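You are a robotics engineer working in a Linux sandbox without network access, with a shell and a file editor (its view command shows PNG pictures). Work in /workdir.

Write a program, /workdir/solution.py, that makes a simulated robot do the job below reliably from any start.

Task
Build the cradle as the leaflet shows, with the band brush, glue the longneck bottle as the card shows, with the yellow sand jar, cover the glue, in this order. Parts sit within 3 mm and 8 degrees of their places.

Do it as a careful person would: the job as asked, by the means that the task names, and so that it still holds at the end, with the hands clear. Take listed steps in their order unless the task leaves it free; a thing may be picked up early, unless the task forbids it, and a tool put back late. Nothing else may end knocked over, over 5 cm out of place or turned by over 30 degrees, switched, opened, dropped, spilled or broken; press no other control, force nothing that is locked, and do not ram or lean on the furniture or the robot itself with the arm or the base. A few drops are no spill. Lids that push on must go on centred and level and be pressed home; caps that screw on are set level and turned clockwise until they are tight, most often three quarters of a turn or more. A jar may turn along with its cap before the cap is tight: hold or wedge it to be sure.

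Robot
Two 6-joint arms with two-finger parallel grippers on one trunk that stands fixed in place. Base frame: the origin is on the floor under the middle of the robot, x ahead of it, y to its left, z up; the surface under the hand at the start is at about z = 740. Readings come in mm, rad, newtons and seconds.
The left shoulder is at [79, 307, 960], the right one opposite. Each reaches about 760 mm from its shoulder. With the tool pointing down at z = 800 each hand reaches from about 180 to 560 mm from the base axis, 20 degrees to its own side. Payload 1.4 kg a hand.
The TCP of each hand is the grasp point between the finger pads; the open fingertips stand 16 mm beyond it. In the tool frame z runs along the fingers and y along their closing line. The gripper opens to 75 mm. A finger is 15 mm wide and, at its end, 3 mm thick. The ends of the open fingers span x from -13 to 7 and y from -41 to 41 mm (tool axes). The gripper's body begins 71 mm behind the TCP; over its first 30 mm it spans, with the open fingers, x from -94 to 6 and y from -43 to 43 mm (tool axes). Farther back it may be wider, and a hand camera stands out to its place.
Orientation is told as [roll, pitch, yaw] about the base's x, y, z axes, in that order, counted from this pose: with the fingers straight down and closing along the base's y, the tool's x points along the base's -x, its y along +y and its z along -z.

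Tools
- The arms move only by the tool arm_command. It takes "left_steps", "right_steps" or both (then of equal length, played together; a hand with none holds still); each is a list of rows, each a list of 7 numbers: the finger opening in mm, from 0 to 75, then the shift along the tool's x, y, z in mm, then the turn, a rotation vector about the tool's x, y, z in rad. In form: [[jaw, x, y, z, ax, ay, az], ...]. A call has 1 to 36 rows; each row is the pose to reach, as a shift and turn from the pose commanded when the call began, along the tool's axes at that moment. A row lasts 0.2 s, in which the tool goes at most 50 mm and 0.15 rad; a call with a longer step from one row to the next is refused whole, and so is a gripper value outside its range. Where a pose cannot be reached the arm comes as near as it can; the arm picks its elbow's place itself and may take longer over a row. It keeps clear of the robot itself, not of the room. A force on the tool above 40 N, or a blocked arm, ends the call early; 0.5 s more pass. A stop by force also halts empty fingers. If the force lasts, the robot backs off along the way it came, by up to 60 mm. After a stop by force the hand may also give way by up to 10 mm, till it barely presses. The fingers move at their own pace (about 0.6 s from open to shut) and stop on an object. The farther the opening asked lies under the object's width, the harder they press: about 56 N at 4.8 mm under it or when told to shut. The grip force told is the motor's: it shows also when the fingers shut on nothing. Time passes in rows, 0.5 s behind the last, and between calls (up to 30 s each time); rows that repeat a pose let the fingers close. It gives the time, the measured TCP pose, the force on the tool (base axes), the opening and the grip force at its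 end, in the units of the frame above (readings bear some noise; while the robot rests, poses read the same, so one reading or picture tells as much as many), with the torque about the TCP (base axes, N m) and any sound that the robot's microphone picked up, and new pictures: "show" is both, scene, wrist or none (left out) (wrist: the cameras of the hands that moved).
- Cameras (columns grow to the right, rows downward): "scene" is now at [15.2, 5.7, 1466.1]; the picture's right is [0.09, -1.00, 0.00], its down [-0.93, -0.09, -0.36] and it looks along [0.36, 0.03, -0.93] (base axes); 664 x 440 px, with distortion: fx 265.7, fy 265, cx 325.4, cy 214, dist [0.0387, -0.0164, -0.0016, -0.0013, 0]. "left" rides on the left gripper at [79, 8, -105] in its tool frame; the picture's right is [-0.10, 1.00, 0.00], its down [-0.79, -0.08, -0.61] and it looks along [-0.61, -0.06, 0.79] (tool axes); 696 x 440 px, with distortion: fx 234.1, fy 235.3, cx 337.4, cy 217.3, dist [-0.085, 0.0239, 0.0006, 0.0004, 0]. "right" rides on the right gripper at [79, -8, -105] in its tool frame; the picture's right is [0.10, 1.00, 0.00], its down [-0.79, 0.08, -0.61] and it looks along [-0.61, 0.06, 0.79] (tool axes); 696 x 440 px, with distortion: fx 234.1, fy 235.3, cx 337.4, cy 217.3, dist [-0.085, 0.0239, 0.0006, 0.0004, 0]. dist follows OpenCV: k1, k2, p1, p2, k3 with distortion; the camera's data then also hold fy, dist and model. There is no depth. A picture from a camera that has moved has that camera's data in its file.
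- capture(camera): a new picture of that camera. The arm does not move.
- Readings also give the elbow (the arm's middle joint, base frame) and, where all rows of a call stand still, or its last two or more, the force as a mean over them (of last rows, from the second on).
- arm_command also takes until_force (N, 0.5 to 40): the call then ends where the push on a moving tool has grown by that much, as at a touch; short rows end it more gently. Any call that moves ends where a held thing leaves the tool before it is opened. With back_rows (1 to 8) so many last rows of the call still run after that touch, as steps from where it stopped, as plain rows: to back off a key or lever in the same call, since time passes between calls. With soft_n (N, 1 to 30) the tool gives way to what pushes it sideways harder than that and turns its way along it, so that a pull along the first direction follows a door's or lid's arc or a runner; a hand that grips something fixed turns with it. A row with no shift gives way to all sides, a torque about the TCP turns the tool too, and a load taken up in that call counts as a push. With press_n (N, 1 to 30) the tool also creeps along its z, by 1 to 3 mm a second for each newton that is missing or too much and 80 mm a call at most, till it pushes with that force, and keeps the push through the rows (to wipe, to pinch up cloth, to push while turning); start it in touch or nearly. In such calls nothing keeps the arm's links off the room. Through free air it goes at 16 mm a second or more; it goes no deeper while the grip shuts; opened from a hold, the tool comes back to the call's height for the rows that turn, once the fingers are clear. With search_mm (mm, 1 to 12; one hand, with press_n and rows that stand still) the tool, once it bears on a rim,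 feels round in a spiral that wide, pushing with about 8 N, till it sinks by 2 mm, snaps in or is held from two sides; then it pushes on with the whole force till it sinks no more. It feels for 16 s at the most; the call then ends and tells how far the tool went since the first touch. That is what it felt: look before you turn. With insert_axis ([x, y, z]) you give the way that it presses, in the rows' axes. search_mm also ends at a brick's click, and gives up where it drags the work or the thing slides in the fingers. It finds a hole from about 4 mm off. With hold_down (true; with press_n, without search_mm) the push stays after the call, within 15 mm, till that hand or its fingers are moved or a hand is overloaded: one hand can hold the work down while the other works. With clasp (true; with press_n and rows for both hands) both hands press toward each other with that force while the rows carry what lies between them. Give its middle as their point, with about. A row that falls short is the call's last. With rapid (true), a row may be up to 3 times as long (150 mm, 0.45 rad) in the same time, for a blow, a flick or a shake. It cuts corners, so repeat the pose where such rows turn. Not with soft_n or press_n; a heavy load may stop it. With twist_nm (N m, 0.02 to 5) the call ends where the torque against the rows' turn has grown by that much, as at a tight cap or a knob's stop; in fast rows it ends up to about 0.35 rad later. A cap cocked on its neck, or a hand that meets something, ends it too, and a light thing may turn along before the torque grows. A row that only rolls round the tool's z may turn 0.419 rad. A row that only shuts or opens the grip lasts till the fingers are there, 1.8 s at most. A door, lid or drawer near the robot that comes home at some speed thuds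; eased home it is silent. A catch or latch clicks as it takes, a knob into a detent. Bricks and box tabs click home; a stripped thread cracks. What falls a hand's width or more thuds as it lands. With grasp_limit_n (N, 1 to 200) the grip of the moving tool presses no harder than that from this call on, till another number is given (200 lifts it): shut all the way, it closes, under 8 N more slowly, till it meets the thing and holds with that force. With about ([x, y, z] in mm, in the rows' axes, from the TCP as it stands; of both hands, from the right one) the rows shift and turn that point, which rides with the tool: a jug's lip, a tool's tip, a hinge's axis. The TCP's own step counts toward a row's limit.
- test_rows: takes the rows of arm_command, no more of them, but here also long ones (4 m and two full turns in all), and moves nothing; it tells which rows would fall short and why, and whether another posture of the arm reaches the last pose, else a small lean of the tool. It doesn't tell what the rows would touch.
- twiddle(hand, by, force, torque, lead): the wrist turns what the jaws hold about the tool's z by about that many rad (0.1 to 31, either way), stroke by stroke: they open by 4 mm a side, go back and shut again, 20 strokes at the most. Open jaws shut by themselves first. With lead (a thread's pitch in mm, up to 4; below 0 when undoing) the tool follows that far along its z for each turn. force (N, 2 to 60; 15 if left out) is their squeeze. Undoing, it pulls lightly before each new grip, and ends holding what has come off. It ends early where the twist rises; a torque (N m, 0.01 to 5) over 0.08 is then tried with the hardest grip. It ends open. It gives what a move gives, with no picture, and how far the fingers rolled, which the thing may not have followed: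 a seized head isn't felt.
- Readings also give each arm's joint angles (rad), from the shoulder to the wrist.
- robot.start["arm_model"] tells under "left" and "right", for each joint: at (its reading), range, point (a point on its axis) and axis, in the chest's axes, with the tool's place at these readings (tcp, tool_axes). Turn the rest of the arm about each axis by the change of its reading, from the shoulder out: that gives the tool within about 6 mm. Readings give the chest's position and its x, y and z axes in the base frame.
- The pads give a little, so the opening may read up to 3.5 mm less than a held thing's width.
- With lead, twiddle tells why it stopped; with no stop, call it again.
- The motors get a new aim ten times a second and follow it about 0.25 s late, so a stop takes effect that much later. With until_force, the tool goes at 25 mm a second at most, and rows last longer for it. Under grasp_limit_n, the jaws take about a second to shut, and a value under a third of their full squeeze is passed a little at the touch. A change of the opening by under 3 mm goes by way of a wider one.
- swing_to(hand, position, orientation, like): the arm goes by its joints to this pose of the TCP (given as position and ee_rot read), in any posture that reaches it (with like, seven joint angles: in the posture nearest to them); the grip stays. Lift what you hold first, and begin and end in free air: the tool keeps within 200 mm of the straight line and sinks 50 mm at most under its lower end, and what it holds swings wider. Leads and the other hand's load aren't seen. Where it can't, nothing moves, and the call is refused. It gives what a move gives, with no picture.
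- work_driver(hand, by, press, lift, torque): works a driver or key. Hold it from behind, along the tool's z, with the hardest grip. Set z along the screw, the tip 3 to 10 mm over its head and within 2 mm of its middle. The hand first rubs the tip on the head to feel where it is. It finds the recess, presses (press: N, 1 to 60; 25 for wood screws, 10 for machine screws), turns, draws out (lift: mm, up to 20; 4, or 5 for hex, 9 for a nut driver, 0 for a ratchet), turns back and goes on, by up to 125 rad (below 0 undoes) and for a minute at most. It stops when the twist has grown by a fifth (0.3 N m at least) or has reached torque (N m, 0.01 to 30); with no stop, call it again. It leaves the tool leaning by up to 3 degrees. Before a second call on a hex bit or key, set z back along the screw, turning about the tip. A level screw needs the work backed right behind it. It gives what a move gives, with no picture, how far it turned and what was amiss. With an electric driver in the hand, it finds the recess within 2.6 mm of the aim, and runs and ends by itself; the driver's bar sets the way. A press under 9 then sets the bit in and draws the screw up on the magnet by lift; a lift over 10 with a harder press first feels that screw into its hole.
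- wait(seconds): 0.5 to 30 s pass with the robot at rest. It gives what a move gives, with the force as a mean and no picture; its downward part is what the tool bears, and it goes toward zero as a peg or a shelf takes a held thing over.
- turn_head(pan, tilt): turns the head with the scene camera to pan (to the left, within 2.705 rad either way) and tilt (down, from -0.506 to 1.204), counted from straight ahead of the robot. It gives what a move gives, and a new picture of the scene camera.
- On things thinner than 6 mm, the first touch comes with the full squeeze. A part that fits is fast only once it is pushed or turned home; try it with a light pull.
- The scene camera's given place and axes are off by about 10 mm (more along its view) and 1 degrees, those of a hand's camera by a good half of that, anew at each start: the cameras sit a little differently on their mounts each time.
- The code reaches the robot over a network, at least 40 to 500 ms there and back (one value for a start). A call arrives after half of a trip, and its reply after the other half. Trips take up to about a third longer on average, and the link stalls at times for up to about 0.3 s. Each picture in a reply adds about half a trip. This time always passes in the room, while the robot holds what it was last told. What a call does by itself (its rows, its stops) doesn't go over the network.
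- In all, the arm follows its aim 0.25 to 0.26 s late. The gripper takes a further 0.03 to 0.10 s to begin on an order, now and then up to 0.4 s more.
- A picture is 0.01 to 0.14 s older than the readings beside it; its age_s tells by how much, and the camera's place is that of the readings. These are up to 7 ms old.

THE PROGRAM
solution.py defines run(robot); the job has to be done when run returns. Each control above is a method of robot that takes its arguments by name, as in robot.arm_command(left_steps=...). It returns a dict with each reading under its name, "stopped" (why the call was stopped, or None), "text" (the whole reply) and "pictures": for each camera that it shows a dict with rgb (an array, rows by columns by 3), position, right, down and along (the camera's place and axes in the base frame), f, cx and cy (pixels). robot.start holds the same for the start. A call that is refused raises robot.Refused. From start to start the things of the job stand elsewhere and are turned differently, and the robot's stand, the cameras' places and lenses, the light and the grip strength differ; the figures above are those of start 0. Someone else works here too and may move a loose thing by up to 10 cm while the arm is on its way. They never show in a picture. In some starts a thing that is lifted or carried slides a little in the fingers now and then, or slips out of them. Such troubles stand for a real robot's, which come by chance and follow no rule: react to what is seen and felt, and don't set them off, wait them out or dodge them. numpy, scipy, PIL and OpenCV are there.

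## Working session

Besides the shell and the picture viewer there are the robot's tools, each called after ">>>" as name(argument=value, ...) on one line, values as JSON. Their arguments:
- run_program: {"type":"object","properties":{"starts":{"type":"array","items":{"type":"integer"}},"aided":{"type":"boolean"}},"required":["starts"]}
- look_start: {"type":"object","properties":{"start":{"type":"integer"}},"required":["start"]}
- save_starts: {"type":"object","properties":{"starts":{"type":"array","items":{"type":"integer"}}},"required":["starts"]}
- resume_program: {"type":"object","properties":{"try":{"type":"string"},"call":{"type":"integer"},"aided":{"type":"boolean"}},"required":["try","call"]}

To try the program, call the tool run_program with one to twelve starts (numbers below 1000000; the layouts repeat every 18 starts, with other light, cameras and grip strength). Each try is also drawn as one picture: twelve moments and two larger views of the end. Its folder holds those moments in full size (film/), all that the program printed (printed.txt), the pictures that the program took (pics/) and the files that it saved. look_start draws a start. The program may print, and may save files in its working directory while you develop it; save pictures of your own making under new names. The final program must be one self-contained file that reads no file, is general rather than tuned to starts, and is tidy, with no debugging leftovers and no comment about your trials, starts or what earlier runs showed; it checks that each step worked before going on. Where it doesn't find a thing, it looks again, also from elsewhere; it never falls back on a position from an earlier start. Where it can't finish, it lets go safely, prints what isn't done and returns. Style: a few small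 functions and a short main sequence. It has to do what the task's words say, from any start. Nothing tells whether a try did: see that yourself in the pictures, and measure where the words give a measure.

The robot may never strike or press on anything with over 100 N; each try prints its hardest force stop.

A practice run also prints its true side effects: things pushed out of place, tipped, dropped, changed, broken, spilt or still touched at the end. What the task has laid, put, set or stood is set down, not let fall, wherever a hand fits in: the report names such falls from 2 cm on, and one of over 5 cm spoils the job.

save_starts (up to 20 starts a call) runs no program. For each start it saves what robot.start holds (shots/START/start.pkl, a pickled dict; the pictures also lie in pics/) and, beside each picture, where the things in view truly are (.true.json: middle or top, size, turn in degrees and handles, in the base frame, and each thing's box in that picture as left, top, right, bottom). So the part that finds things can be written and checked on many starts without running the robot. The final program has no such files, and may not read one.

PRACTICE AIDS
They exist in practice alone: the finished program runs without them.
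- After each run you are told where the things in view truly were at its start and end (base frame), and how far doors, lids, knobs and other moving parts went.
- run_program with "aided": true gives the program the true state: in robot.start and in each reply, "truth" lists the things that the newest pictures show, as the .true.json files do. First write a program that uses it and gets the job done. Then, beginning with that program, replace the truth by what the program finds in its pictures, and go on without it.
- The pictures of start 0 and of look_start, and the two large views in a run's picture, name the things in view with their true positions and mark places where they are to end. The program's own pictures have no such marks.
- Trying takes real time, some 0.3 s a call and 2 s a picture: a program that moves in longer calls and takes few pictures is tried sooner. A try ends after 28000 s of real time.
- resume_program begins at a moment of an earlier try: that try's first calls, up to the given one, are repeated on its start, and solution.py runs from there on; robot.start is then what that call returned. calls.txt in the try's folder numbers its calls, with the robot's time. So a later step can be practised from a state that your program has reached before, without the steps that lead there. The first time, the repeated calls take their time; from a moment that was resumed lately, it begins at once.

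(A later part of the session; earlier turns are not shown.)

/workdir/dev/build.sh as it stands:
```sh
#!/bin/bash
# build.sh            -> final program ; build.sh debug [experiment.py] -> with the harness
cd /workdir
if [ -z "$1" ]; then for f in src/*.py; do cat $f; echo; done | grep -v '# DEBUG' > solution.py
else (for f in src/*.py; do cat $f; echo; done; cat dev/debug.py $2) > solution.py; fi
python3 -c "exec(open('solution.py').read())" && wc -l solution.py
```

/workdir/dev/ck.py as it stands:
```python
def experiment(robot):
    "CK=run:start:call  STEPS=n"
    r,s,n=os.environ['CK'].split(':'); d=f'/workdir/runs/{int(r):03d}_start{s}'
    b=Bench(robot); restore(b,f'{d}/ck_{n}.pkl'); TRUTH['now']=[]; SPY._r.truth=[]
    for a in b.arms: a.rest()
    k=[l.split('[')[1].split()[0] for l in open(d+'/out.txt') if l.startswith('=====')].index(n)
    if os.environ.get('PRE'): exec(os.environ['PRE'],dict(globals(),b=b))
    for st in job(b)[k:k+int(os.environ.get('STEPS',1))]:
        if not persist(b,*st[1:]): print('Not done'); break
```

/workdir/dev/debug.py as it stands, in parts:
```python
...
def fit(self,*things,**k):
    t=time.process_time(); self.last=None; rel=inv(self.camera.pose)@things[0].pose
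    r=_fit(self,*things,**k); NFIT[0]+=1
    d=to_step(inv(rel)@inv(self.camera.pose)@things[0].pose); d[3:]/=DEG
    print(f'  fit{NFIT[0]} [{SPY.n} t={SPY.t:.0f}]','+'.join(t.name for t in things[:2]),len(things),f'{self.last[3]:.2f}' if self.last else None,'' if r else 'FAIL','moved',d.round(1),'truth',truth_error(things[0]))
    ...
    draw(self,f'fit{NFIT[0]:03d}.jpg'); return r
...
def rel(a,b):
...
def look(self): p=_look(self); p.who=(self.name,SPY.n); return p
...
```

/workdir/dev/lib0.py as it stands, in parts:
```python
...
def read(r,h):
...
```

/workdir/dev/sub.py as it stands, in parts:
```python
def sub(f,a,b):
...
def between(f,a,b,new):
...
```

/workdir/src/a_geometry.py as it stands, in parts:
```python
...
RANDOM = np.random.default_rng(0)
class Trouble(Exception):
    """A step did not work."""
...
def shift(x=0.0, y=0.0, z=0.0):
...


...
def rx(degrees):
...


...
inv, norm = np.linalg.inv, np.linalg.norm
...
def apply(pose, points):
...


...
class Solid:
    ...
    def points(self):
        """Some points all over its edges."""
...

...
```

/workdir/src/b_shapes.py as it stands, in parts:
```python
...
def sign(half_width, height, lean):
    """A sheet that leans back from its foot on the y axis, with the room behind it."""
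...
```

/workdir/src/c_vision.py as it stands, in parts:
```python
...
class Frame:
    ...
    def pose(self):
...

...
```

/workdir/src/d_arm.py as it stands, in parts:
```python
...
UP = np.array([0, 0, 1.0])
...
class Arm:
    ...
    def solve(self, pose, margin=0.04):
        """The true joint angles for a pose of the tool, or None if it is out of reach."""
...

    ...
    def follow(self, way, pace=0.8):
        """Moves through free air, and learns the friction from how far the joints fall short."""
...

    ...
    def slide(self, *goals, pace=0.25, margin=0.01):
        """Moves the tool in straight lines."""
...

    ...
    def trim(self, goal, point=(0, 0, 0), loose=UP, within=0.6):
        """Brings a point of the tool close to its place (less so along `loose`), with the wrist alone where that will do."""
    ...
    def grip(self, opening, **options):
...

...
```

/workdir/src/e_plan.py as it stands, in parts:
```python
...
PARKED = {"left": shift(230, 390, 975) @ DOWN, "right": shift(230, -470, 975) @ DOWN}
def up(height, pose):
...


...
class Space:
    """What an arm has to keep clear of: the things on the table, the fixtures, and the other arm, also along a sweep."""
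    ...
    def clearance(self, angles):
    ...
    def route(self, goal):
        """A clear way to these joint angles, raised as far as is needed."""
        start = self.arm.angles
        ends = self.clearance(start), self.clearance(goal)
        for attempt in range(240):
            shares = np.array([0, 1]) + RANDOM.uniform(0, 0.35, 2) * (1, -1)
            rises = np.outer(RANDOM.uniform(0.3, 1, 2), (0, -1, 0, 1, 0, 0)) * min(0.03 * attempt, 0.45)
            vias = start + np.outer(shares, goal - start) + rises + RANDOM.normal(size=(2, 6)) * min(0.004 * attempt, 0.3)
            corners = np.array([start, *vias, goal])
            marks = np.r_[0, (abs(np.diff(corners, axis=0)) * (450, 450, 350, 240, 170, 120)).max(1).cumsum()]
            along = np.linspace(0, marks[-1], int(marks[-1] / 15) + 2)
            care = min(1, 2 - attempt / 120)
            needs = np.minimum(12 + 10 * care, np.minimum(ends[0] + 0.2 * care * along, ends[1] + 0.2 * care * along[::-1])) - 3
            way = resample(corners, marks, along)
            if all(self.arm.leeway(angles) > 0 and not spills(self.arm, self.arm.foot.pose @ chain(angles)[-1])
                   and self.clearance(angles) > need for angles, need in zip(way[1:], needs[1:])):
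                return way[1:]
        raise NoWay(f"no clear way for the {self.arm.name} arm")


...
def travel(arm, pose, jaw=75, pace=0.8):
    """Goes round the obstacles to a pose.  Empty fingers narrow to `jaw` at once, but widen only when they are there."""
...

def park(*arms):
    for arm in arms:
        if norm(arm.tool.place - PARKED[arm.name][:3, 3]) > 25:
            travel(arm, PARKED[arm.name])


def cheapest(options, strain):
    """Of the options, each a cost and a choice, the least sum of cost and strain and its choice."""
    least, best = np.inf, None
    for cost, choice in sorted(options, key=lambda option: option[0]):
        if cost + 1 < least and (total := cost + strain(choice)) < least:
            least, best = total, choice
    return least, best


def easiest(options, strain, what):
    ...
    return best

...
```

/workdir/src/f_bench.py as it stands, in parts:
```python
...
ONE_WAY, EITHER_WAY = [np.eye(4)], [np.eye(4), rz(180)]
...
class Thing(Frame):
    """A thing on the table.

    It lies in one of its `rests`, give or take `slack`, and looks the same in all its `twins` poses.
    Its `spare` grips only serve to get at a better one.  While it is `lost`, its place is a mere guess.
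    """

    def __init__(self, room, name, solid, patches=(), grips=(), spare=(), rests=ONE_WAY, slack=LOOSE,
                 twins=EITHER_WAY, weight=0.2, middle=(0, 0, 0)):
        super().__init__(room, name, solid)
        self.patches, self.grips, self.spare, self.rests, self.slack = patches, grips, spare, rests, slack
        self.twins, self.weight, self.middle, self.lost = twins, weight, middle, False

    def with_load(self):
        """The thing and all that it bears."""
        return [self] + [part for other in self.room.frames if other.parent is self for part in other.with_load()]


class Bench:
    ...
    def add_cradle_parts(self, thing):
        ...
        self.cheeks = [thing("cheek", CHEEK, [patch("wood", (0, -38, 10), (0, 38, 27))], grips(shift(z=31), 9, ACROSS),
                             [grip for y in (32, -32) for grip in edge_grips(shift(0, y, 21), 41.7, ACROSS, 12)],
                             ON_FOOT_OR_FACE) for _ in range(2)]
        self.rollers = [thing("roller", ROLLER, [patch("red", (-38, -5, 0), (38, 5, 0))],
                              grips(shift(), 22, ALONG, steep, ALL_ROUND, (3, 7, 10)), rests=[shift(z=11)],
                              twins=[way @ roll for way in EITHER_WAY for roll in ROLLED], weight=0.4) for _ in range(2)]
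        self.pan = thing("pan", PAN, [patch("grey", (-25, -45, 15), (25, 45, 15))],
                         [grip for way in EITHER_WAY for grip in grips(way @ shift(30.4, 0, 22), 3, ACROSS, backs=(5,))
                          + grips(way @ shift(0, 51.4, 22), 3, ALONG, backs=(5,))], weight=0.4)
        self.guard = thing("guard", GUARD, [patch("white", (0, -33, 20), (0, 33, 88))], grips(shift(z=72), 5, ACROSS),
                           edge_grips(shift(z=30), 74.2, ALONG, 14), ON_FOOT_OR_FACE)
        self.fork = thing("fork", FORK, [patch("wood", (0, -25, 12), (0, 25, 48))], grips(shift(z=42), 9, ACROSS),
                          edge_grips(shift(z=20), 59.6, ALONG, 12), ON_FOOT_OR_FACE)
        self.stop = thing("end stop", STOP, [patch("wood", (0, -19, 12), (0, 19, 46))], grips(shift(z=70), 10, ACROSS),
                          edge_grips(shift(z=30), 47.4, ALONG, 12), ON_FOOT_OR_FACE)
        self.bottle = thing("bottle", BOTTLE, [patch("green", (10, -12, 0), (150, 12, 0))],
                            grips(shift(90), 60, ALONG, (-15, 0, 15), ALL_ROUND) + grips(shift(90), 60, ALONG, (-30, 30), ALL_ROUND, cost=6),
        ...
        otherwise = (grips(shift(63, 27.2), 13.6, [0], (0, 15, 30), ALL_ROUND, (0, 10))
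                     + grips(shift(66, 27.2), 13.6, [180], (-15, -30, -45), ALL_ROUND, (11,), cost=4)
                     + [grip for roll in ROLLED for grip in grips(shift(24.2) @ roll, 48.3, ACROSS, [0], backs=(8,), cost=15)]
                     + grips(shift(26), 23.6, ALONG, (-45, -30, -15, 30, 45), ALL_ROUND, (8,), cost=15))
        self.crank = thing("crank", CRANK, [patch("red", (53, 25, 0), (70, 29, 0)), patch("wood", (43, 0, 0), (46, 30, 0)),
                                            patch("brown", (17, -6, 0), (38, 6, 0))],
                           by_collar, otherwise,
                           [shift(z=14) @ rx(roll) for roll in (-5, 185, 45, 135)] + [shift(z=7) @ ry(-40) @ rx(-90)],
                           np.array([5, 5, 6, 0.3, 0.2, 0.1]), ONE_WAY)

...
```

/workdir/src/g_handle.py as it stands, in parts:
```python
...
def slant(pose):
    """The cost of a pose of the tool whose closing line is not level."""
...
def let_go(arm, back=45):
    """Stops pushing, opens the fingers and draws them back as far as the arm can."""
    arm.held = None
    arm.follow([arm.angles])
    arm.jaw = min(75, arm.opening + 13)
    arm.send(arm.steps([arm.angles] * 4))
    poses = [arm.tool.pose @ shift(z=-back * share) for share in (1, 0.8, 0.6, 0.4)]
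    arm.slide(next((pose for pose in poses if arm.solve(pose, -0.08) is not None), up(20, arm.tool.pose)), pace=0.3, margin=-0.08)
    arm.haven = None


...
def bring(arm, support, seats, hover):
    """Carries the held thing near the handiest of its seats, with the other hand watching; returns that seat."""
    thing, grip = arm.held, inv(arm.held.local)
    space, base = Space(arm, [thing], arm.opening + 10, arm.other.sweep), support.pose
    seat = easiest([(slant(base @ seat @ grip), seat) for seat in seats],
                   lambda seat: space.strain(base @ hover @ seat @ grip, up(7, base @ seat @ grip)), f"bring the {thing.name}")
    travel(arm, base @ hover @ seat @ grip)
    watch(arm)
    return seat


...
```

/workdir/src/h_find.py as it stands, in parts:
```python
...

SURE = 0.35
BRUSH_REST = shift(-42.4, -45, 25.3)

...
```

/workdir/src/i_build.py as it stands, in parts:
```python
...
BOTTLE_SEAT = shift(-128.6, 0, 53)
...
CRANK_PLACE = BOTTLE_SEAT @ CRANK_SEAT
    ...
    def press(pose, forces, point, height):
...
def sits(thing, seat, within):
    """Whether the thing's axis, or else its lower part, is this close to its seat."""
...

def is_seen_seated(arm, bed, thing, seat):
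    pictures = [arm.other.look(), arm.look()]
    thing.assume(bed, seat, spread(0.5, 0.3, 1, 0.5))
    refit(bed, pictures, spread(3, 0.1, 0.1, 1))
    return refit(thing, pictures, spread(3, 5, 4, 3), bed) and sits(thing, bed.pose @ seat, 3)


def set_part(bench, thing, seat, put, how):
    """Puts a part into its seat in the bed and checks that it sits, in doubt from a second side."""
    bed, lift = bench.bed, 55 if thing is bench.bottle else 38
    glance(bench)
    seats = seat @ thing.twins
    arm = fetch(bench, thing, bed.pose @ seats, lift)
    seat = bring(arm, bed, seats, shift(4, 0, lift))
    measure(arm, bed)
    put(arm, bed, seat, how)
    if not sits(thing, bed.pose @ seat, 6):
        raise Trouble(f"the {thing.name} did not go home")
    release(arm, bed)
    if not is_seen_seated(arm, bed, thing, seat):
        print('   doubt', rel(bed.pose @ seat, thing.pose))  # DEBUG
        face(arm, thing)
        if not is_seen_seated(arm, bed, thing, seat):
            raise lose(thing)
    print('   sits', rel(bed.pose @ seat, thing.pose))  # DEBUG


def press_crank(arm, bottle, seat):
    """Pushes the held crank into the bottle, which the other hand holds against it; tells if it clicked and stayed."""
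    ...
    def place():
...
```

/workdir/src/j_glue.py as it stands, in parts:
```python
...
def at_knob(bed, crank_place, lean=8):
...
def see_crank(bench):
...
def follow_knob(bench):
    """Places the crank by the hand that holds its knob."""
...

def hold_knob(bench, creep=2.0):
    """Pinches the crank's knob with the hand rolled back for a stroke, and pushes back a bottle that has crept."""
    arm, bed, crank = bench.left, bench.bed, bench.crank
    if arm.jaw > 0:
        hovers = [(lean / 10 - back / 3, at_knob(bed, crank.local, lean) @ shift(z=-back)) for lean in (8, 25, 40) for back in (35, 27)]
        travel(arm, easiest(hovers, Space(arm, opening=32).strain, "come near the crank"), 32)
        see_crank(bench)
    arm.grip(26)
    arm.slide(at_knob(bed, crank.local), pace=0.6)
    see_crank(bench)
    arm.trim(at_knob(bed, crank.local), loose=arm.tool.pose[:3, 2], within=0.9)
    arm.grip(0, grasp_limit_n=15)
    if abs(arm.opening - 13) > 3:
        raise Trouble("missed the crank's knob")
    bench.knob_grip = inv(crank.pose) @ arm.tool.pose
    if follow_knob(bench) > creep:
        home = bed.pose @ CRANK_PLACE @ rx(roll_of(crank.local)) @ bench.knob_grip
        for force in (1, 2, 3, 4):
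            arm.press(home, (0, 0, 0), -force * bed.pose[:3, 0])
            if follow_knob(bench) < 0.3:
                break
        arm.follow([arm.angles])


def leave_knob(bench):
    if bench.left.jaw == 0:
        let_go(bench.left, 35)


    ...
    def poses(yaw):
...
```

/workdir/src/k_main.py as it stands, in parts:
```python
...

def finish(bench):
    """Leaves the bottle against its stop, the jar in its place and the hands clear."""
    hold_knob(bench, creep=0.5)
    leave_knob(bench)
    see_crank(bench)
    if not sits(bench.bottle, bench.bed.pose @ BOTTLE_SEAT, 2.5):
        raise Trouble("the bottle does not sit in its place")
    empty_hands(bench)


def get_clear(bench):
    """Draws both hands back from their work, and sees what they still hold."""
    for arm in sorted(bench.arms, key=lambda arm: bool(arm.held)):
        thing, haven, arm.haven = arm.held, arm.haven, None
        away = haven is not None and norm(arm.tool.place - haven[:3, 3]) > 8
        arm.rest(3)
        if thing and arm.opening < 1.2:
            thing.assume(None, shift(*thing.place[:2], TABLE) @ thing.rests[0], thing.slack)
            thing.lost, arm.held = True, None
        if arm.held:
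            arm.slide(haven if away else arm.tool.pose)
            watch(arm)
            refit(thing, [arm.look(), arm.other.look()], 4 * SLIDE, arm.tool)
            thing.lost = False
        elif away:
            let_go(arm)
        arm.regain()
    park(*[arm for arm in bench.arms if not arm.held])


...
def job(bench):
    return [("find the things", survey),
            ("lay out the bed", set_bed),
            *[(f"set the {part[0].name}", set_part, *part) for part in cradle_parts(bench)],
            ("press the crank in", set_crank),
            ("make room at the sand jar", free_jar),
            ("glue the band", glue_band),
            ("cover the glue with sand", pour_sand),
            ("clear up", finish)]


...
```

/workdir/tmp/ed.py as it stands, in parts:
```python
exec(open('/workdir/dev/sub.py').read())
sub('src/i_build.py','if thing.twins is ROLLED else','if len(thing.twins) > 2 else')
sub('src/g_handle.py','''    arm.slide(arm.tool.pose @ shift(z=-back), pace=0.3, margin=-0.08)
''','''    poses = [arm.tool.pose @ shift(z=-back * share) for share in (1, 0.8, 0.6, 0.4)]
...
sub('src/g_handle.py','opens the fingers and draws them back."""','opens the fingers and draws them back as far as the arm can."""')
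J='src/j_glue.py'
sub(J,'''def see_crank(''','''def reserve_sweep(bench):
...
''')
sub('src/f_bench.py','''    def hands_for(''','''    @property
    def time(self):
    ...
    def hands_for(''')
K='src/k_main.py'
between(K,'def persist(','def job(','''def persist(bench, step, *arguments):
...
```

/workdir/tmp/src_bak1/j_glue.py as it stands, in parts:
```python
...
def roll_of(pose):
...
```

```bash
cd /workdir; python3 - <<'E'
import sys; sys.path.insert(0,'dev')
from sub import *
f='src/e_plan.py'
sub(f,'''            shares = np.array([0, 1]) + RANDOM.uniform(0, 0.35, 2) * (1, -1)
''','''            shares = [[0], [1]] + RANDOM.uniform(0, 0.35, (2, 1)) * [[1], [-1]]
            if attempt > 12 and attempt % 2:
                shares = np.sort(RANDOM.uniform(-0.2, 1.2, (2, 6)), axis=0).clip(0, 1)
''')
sub(f,'np.outer(shares, goal - start)','shares * (goal - start)')
between(f,'def park(*arms):','def cheapest','''def park(*arms):
    """Takes the arms out of the way; one that is hemmed in lets the other go first."""
    for arm in arms[:-1]:
        with contextlib.suppress(NoWay):
            park(arm)
    for arm in arms[::-1]:
        if norm(arm.tool.place - PARKED[arm.name][:3, 3]) > 25:
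            travel(arm, PARKED[arm.name])


''')
f='src/g_handle.py'
sub(f,'''    poses = [arm.tool.pose @ shift(z=-back * share) for share in (1, 0.8, 0.6, 0.4)]
    arm.slide(next((pose for pose in poses if arm.solve(pose, -0.08) is not None), up(20, arm.tool.pose)), pace=0.3, margin=-0.08)
''','''    space, poses = Space(arm), [arm.tool.pose @ shift(z=-back * share) for share in (1, 0.8, 0.6, 0.4)]
    rooms = [-np.inf if (angles := arm.solve(pose, -0.08)) is None else min(0, space.clearance(angles)) for pose in poses]
    arm.slide(poses[np.argmax(rooms)] if max(rooms) > -np.inf else up(20, arm.tool.pose), pace=0.3, margin=-0.08)
    if np.argmax(rooms) or rooms[0] < 0: print('   rooms', np.round(rooms))  # DEBUG
''')
sub(f,'''    seat = easiest([(slant(base @ seat @ grip), seat) for seat in seats],
                   lambda seat: space.strain(base @ hover @ seat @ grip, up(7, base @ seat @ grip)), f"bring the {thing.name}")
''','''
    def strain(seat):
        home = up(7, base @ seat @ grip)
        return space.strain(base @ hover @ seat @ grip, home, home @ shift(z=-30))

    seat = easiest([(slant(base @ seat @ grip), seat) for seat in seats], strain, f"bring the {thing.name}")
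''')
f='src/j_glue.py'
between(f,'def hold_knob(','def leave_knob','''def centre_bottle(bench):
    """Nudges the held knob along the bottle's axis, a little harder each time, until the bottle is in its place."""
    arm, bed, way = bench.left, bench.bed, -np.sign(follow_knob(bench))
    home = CRANK_PLACE @ rx(roll_of(bench.crank.local)) @ bench.knob_grip
    for force in np.arange(0.8, 4, 0.3):
        arm.press(bed.pose @ home, (0, 0, 0), way * force * bed.pose[:3, 0])
        arm.look().fit(bed, bench.fork, bench.pan)
        if way * follow_knob(bench) > -1.1:
            break
    arm.follow([arm.angles])


def hold_knob(bench):
    """Pinches the crank's knob with the hand rolled back for a stroke, and pushes back a bottle that has crept."""
    arm, bed, crank = bench.left, bench.bed, bench.crank

    def at(lean=8, back=0):
        return at_knob(bed, crank.local, lean) @ shift(z=-back)

    if arm.jaw > 0:
        space, hovers = Space(arm, opening=32), [(lean / 10 - back / 3, (lean, back)) for lean in (8, 25, 40) for back in (35, 27)]
        hover = easiest(hovers, lambda hover: space.strain(at(*hover)), "come near the crank")
        travel(arm, at(*hover), 32)
        see_crank(bench)
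        arm.trim(at(*hover), within=3)
    arm.grip(26)
    arm.slide(at(), pace=0.6)
    see_crank(bench)
    if abs(apply(inv(at()), arm.tool.place)[1]) < 10:
        arm.trim(at(), loose=arm.tool.pose[:3, 2], within=0.9)
        arm.grip(0, grasp_limit_n=15)
    if abs(arm.opening - 13) > 3:
        raise Trouble("missed the crank's knob")
    bench.knob_grip = inv(crank.pose) @ arm.tool.pose
    if follow_knob(bench) > 2:
        centre_bottle(bench)


''')
f='src/k_main.py'
between(f,'def finish(','def get_clear','''def settle_bottle(bench):
    """Leaves the bottle in its place, however it has crept while it turned."""
    hold_knob(bench)
    if abs(follow_knob(bench)) > 1.6:
        centre_bottle(bench)
    leave_knob(bench)
    see_crank(bench)
    if not sits(bench.bottle, bench.bed.pose @ BOTTLE_SEAT, 2.5):
        raise Trouble("the bottle does not sit in its place")


''')
sub(f,'''            ("clear up", finish)]''','''            ("leave the bottle in its place", settle_bottle),
            ("put the sand jar back", empty_hands)]''')
f='src/i_build.py'
sub(f,'''def is_seen_seated(''','''def leans(thing, seat):
    top = thing.solid.points[:, 2].max() * UP
    return norm((apply(thing.pose, top) - apply(seat, top))[:2]) > 2.4


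def is_seen_seated(''')
sub(f,'''    print('   sits', rel(bed.pose @ seat, thing.pose))  # DEBUG
''','''    print('   sits', rel(bed.pose @ seat, thing.pose))  # DEBUG
    if put is sink and leans(thing, bed.pose @ seat):
        raise Trouble(f"the {thing.name} leans in its slot")
''')
f='src/f_bench.py'
sub(f,'twins=EITHER_WAY, weight=0.2, middle=(0, 0, 0)):','twins=EITHER_WAY, weight=0.2, middle=(0, 0, 0), sure=0.35):')
sub(f,'self.twins, self.weight, self.middle, self.lost = twins, weight, middle, False','self.twins, self.weight, self.middle, self.sure, self.lost = twins, weight, middle, sure, False')
sub(f,'''its place is a mere guess.
''','''its place is a mere guess;
    it counts as found where a picture agrees with it better than `sure`.
''')
sub(f,'backs=(5,))], weight=0.4)','backs=(5,))], weight=0.4, sure=0.56)')
sub(f,'0.3, 0.2, 0.1]), ONE_WAY)','0.3, 0.2, 0.1]), ONE_WAY, sure=0.45)')
f='src/h_find.py'
s=open(f).read().replace('SURE = 0.35\n','').replace('SURE','thing.sure'); open(f,'w').write(s)
E
grep -n SURE src/*.py; cat dev/fakeall.sh; dev/build.sh debug; SKIP=short,parts timeout 570 dev/fakeall.sh $(seq 0 17) | cut -c1-170
```

```text
#!/bin/bash
cd /workdir; export OMP_NUM_THREADS=1 OPENBLAS_NUM_THREADS=1
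echo "$@" | tr ' ' '\n' | xargs -P2 -I{} sh -c 'timeout 270 python3 dev/fake.py {} > tmp/f{}.txt 2>&1'
for n in "$@"; do echo "#$n" $(grep -h '   site\|^Trouble\|Not done\|Error\|^END' tmp/f$n.txt | cut -c1-70 | uniq -c | sed 's/^ *1 //' | head -7 | tr '\n' '|'); done
2332 solution.py
#0 site [310. 100.] 58.00000000000001 14.452647441756596 ['sand jar']|END calls 240 t 494.79999999999944 cpu 36 wall 1|
#1 site [400. 40.] 58.00000000000001 30.708425079670832 []|END calls 219 t 443.44999999999953 cpu 31 wall 1|
#2 site [350. -20.] 50.0 22.367969890396775 []|END calls 242 t 492.8999999999994 cpu 45 wall 1|
#3 site [340. 60.] 62.0 23.755908550576862 []|END calls 216 t 438.5999999999995 cpu 34 wall 1|
#4 site [390. -40.] 62.0 18.846779204761145 []|END calls 216 t 453.1999999999996 cpu 33 wall 1|
#5 site [390. 30.] 54.0 25.214452437772678 []|END calls 232 t 475.1999999999996 cpu 38 wall 1|
#6 site [390. 20.] 58.00000000000001 28.029405399884666 []|END calls 213 t 428.54999999999967 cpu 29 wall 0|
#7 site [440. -10.] 66.0 34.70842507967083 []|Trouble: the crank had to be laid down for a better grip|END calls 262 t 520.8499999999995 cpu 62 wall 1|
#8 site [ 400. -120.] 62.0 11.91148640809979 ['sand jar']|Trouble: the crank had to be laid down for a better grip|END calls 282 t 558.65 cpu 67 wall 1|
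#9 site [430. 50.] 66.0 19.708425079670832 []|END calls 256 t 541.7999999999996 cpu 50 wall 1|
#10 site [440. 30.] 66.0 24.708425079670832 ['sand jar']|END calls 254 t 513.8999999999995 cpu 42 wall 1|
#11 site [420. 10.] 62.0 27.708425079670832 []|END calls 236 t 484.99999999999943 cpu 49 wall 1|
#12 site [440. 40.] 66.0 13.708425079670832 ['crank']|END calls 262 t 533.0999999999995 cpu 32 wall 1|
#13 site [420. -30.] 62.0 22.66525008366426 []|END calls 220 t 453.9999999999995 cpu 27 wall 0|
#14 site [420. -60.] 62.0 31.06456065796161 []|END calls 240 t 482.5999999999994 cpu 38 wall 1|
#15 site [420. -90.] 62.0 17.708425079670832 ['sand jar']|END calls 273 t 559.95 cpu 39 wall 1|
#16 site [320. 30.] 58.00000000000001 15.708425079670832 []|END calls 215 t 420.84999999999957 cpu 29 wall 0|
#17 site [370. 50.] 58.00000000000001 34.70102072501299 []|Trouble: the crank had to be laid down for a better grip|END calls 242 t 497.04999999999944 cpu 77 wall 1|
```

```bash
cd /workdir; grep -h "rooms" tmp/f*.txt | sort | uniq -c | sort -rn | head -8; grep -h "easiest place the bed" tmp/f{0..17}.txt | awk '{printf "%s ",$NF}'; echo; SKIP=short timeout 400 dev/fakeall.sh 3 16 10 2 | cut -c1-200; grep -h "rooms" tmp/f{3,16,10,2}.txt | head; grep -h "easiest" tmp/f{3,16,10,2}.txt | awk '$NF>12' | grep -v "see the" | head -12
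```

```text
      4    rooms [-8. -2.  0.  0.]
      1    rooms [-9. -3.  0.  0.]
      1    rooms [-9. -2.  0.  0.]
      1    rooms [-8. -1.  0.  0.]
8.66 2.79 3.97 2.38 2.71 2.76 3.28 4.13 11.36 5.18 10.28 3.98 10.88 3.93 3.84 9.85 3.39 2.42 
#3 site [340. 60.] 62.0 23.755908550576862 []|END calls 477 t 952.6000000000029 cpu 51 wall 1|
#16 site [320. 30.] 58.00000000000001 15.708425079670832 []|END calls 475 t 937.7000000000025 cpu 52 wall 1|
#10 site [440. 30.] 66.0 24.708425079670832 ['sand jar']|END calls 520 t 1039.6500000000046 cpu 67 wall 1|
#2 site [350. -20.] 50.0 22.367969890396775 []|END calls 502 t 1003.5500000000036 cpu 55 wall 1|
   rooms [-8. -2.  0.  0.]
   rooms [-9. -3.  0.  0.]
   rooms [-8. -1.  0.  0.]
  easiest put the brush down 14.33
  easiest put the sand jar down 374.38
  easiest put the brush down 14.45
  easiest put the sand jar down 372.44
  easiest put the sand jar down 371.05
  easiest put the sand jar down 371.04
  easiest put the brush down 14.64
  easiest put the sand jar down 370.75
  easiest put the sand jar aside 19.4
  easiest put the sand jar down 371.0
  easiest put the brush down 14.48
  easiest put the sand jar down 371.35
```

```bash
cd /workdir; dev/build.sh debug dev/ck.py; (CK=33:160:322 STEPS=1 python3 dev/fake.py 0 | grep "Trouble\|END\|Error\|Not done" | head -4) & for s in 157 182 165; do n=$(grep -o "set_part bottle \[[0-9]*" runs/033_start$s/out.txt | grep -o "[0-9]*"); CK=33:$s:$n STEPS=0 PRE="persist(b,set_part,*cradle_parts(b)[7])" python3 dev/fake.py 0 | grep "Trouble\|END\|Error\|Not done\|easiest grip" | head -4; done; wait; dev/build.sh debug; cp -r src tmp/src_bak6
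```

```text
2341 solution.py
  easiest grip the guard 3.07
END calls 30 t 49.750000000000014 cpu 2 wall 0
  easiest grip the guard 2.89
END calls 34 t 63.550000000000026 cpu 3 wall 0
  easiest grip the guard 2.84
END calls 32 t 60.65000000000001 cpu 3 wall 0
END calls 57 t 96.20000000000003 cpu 11 wall 0
2332 solution.py
```

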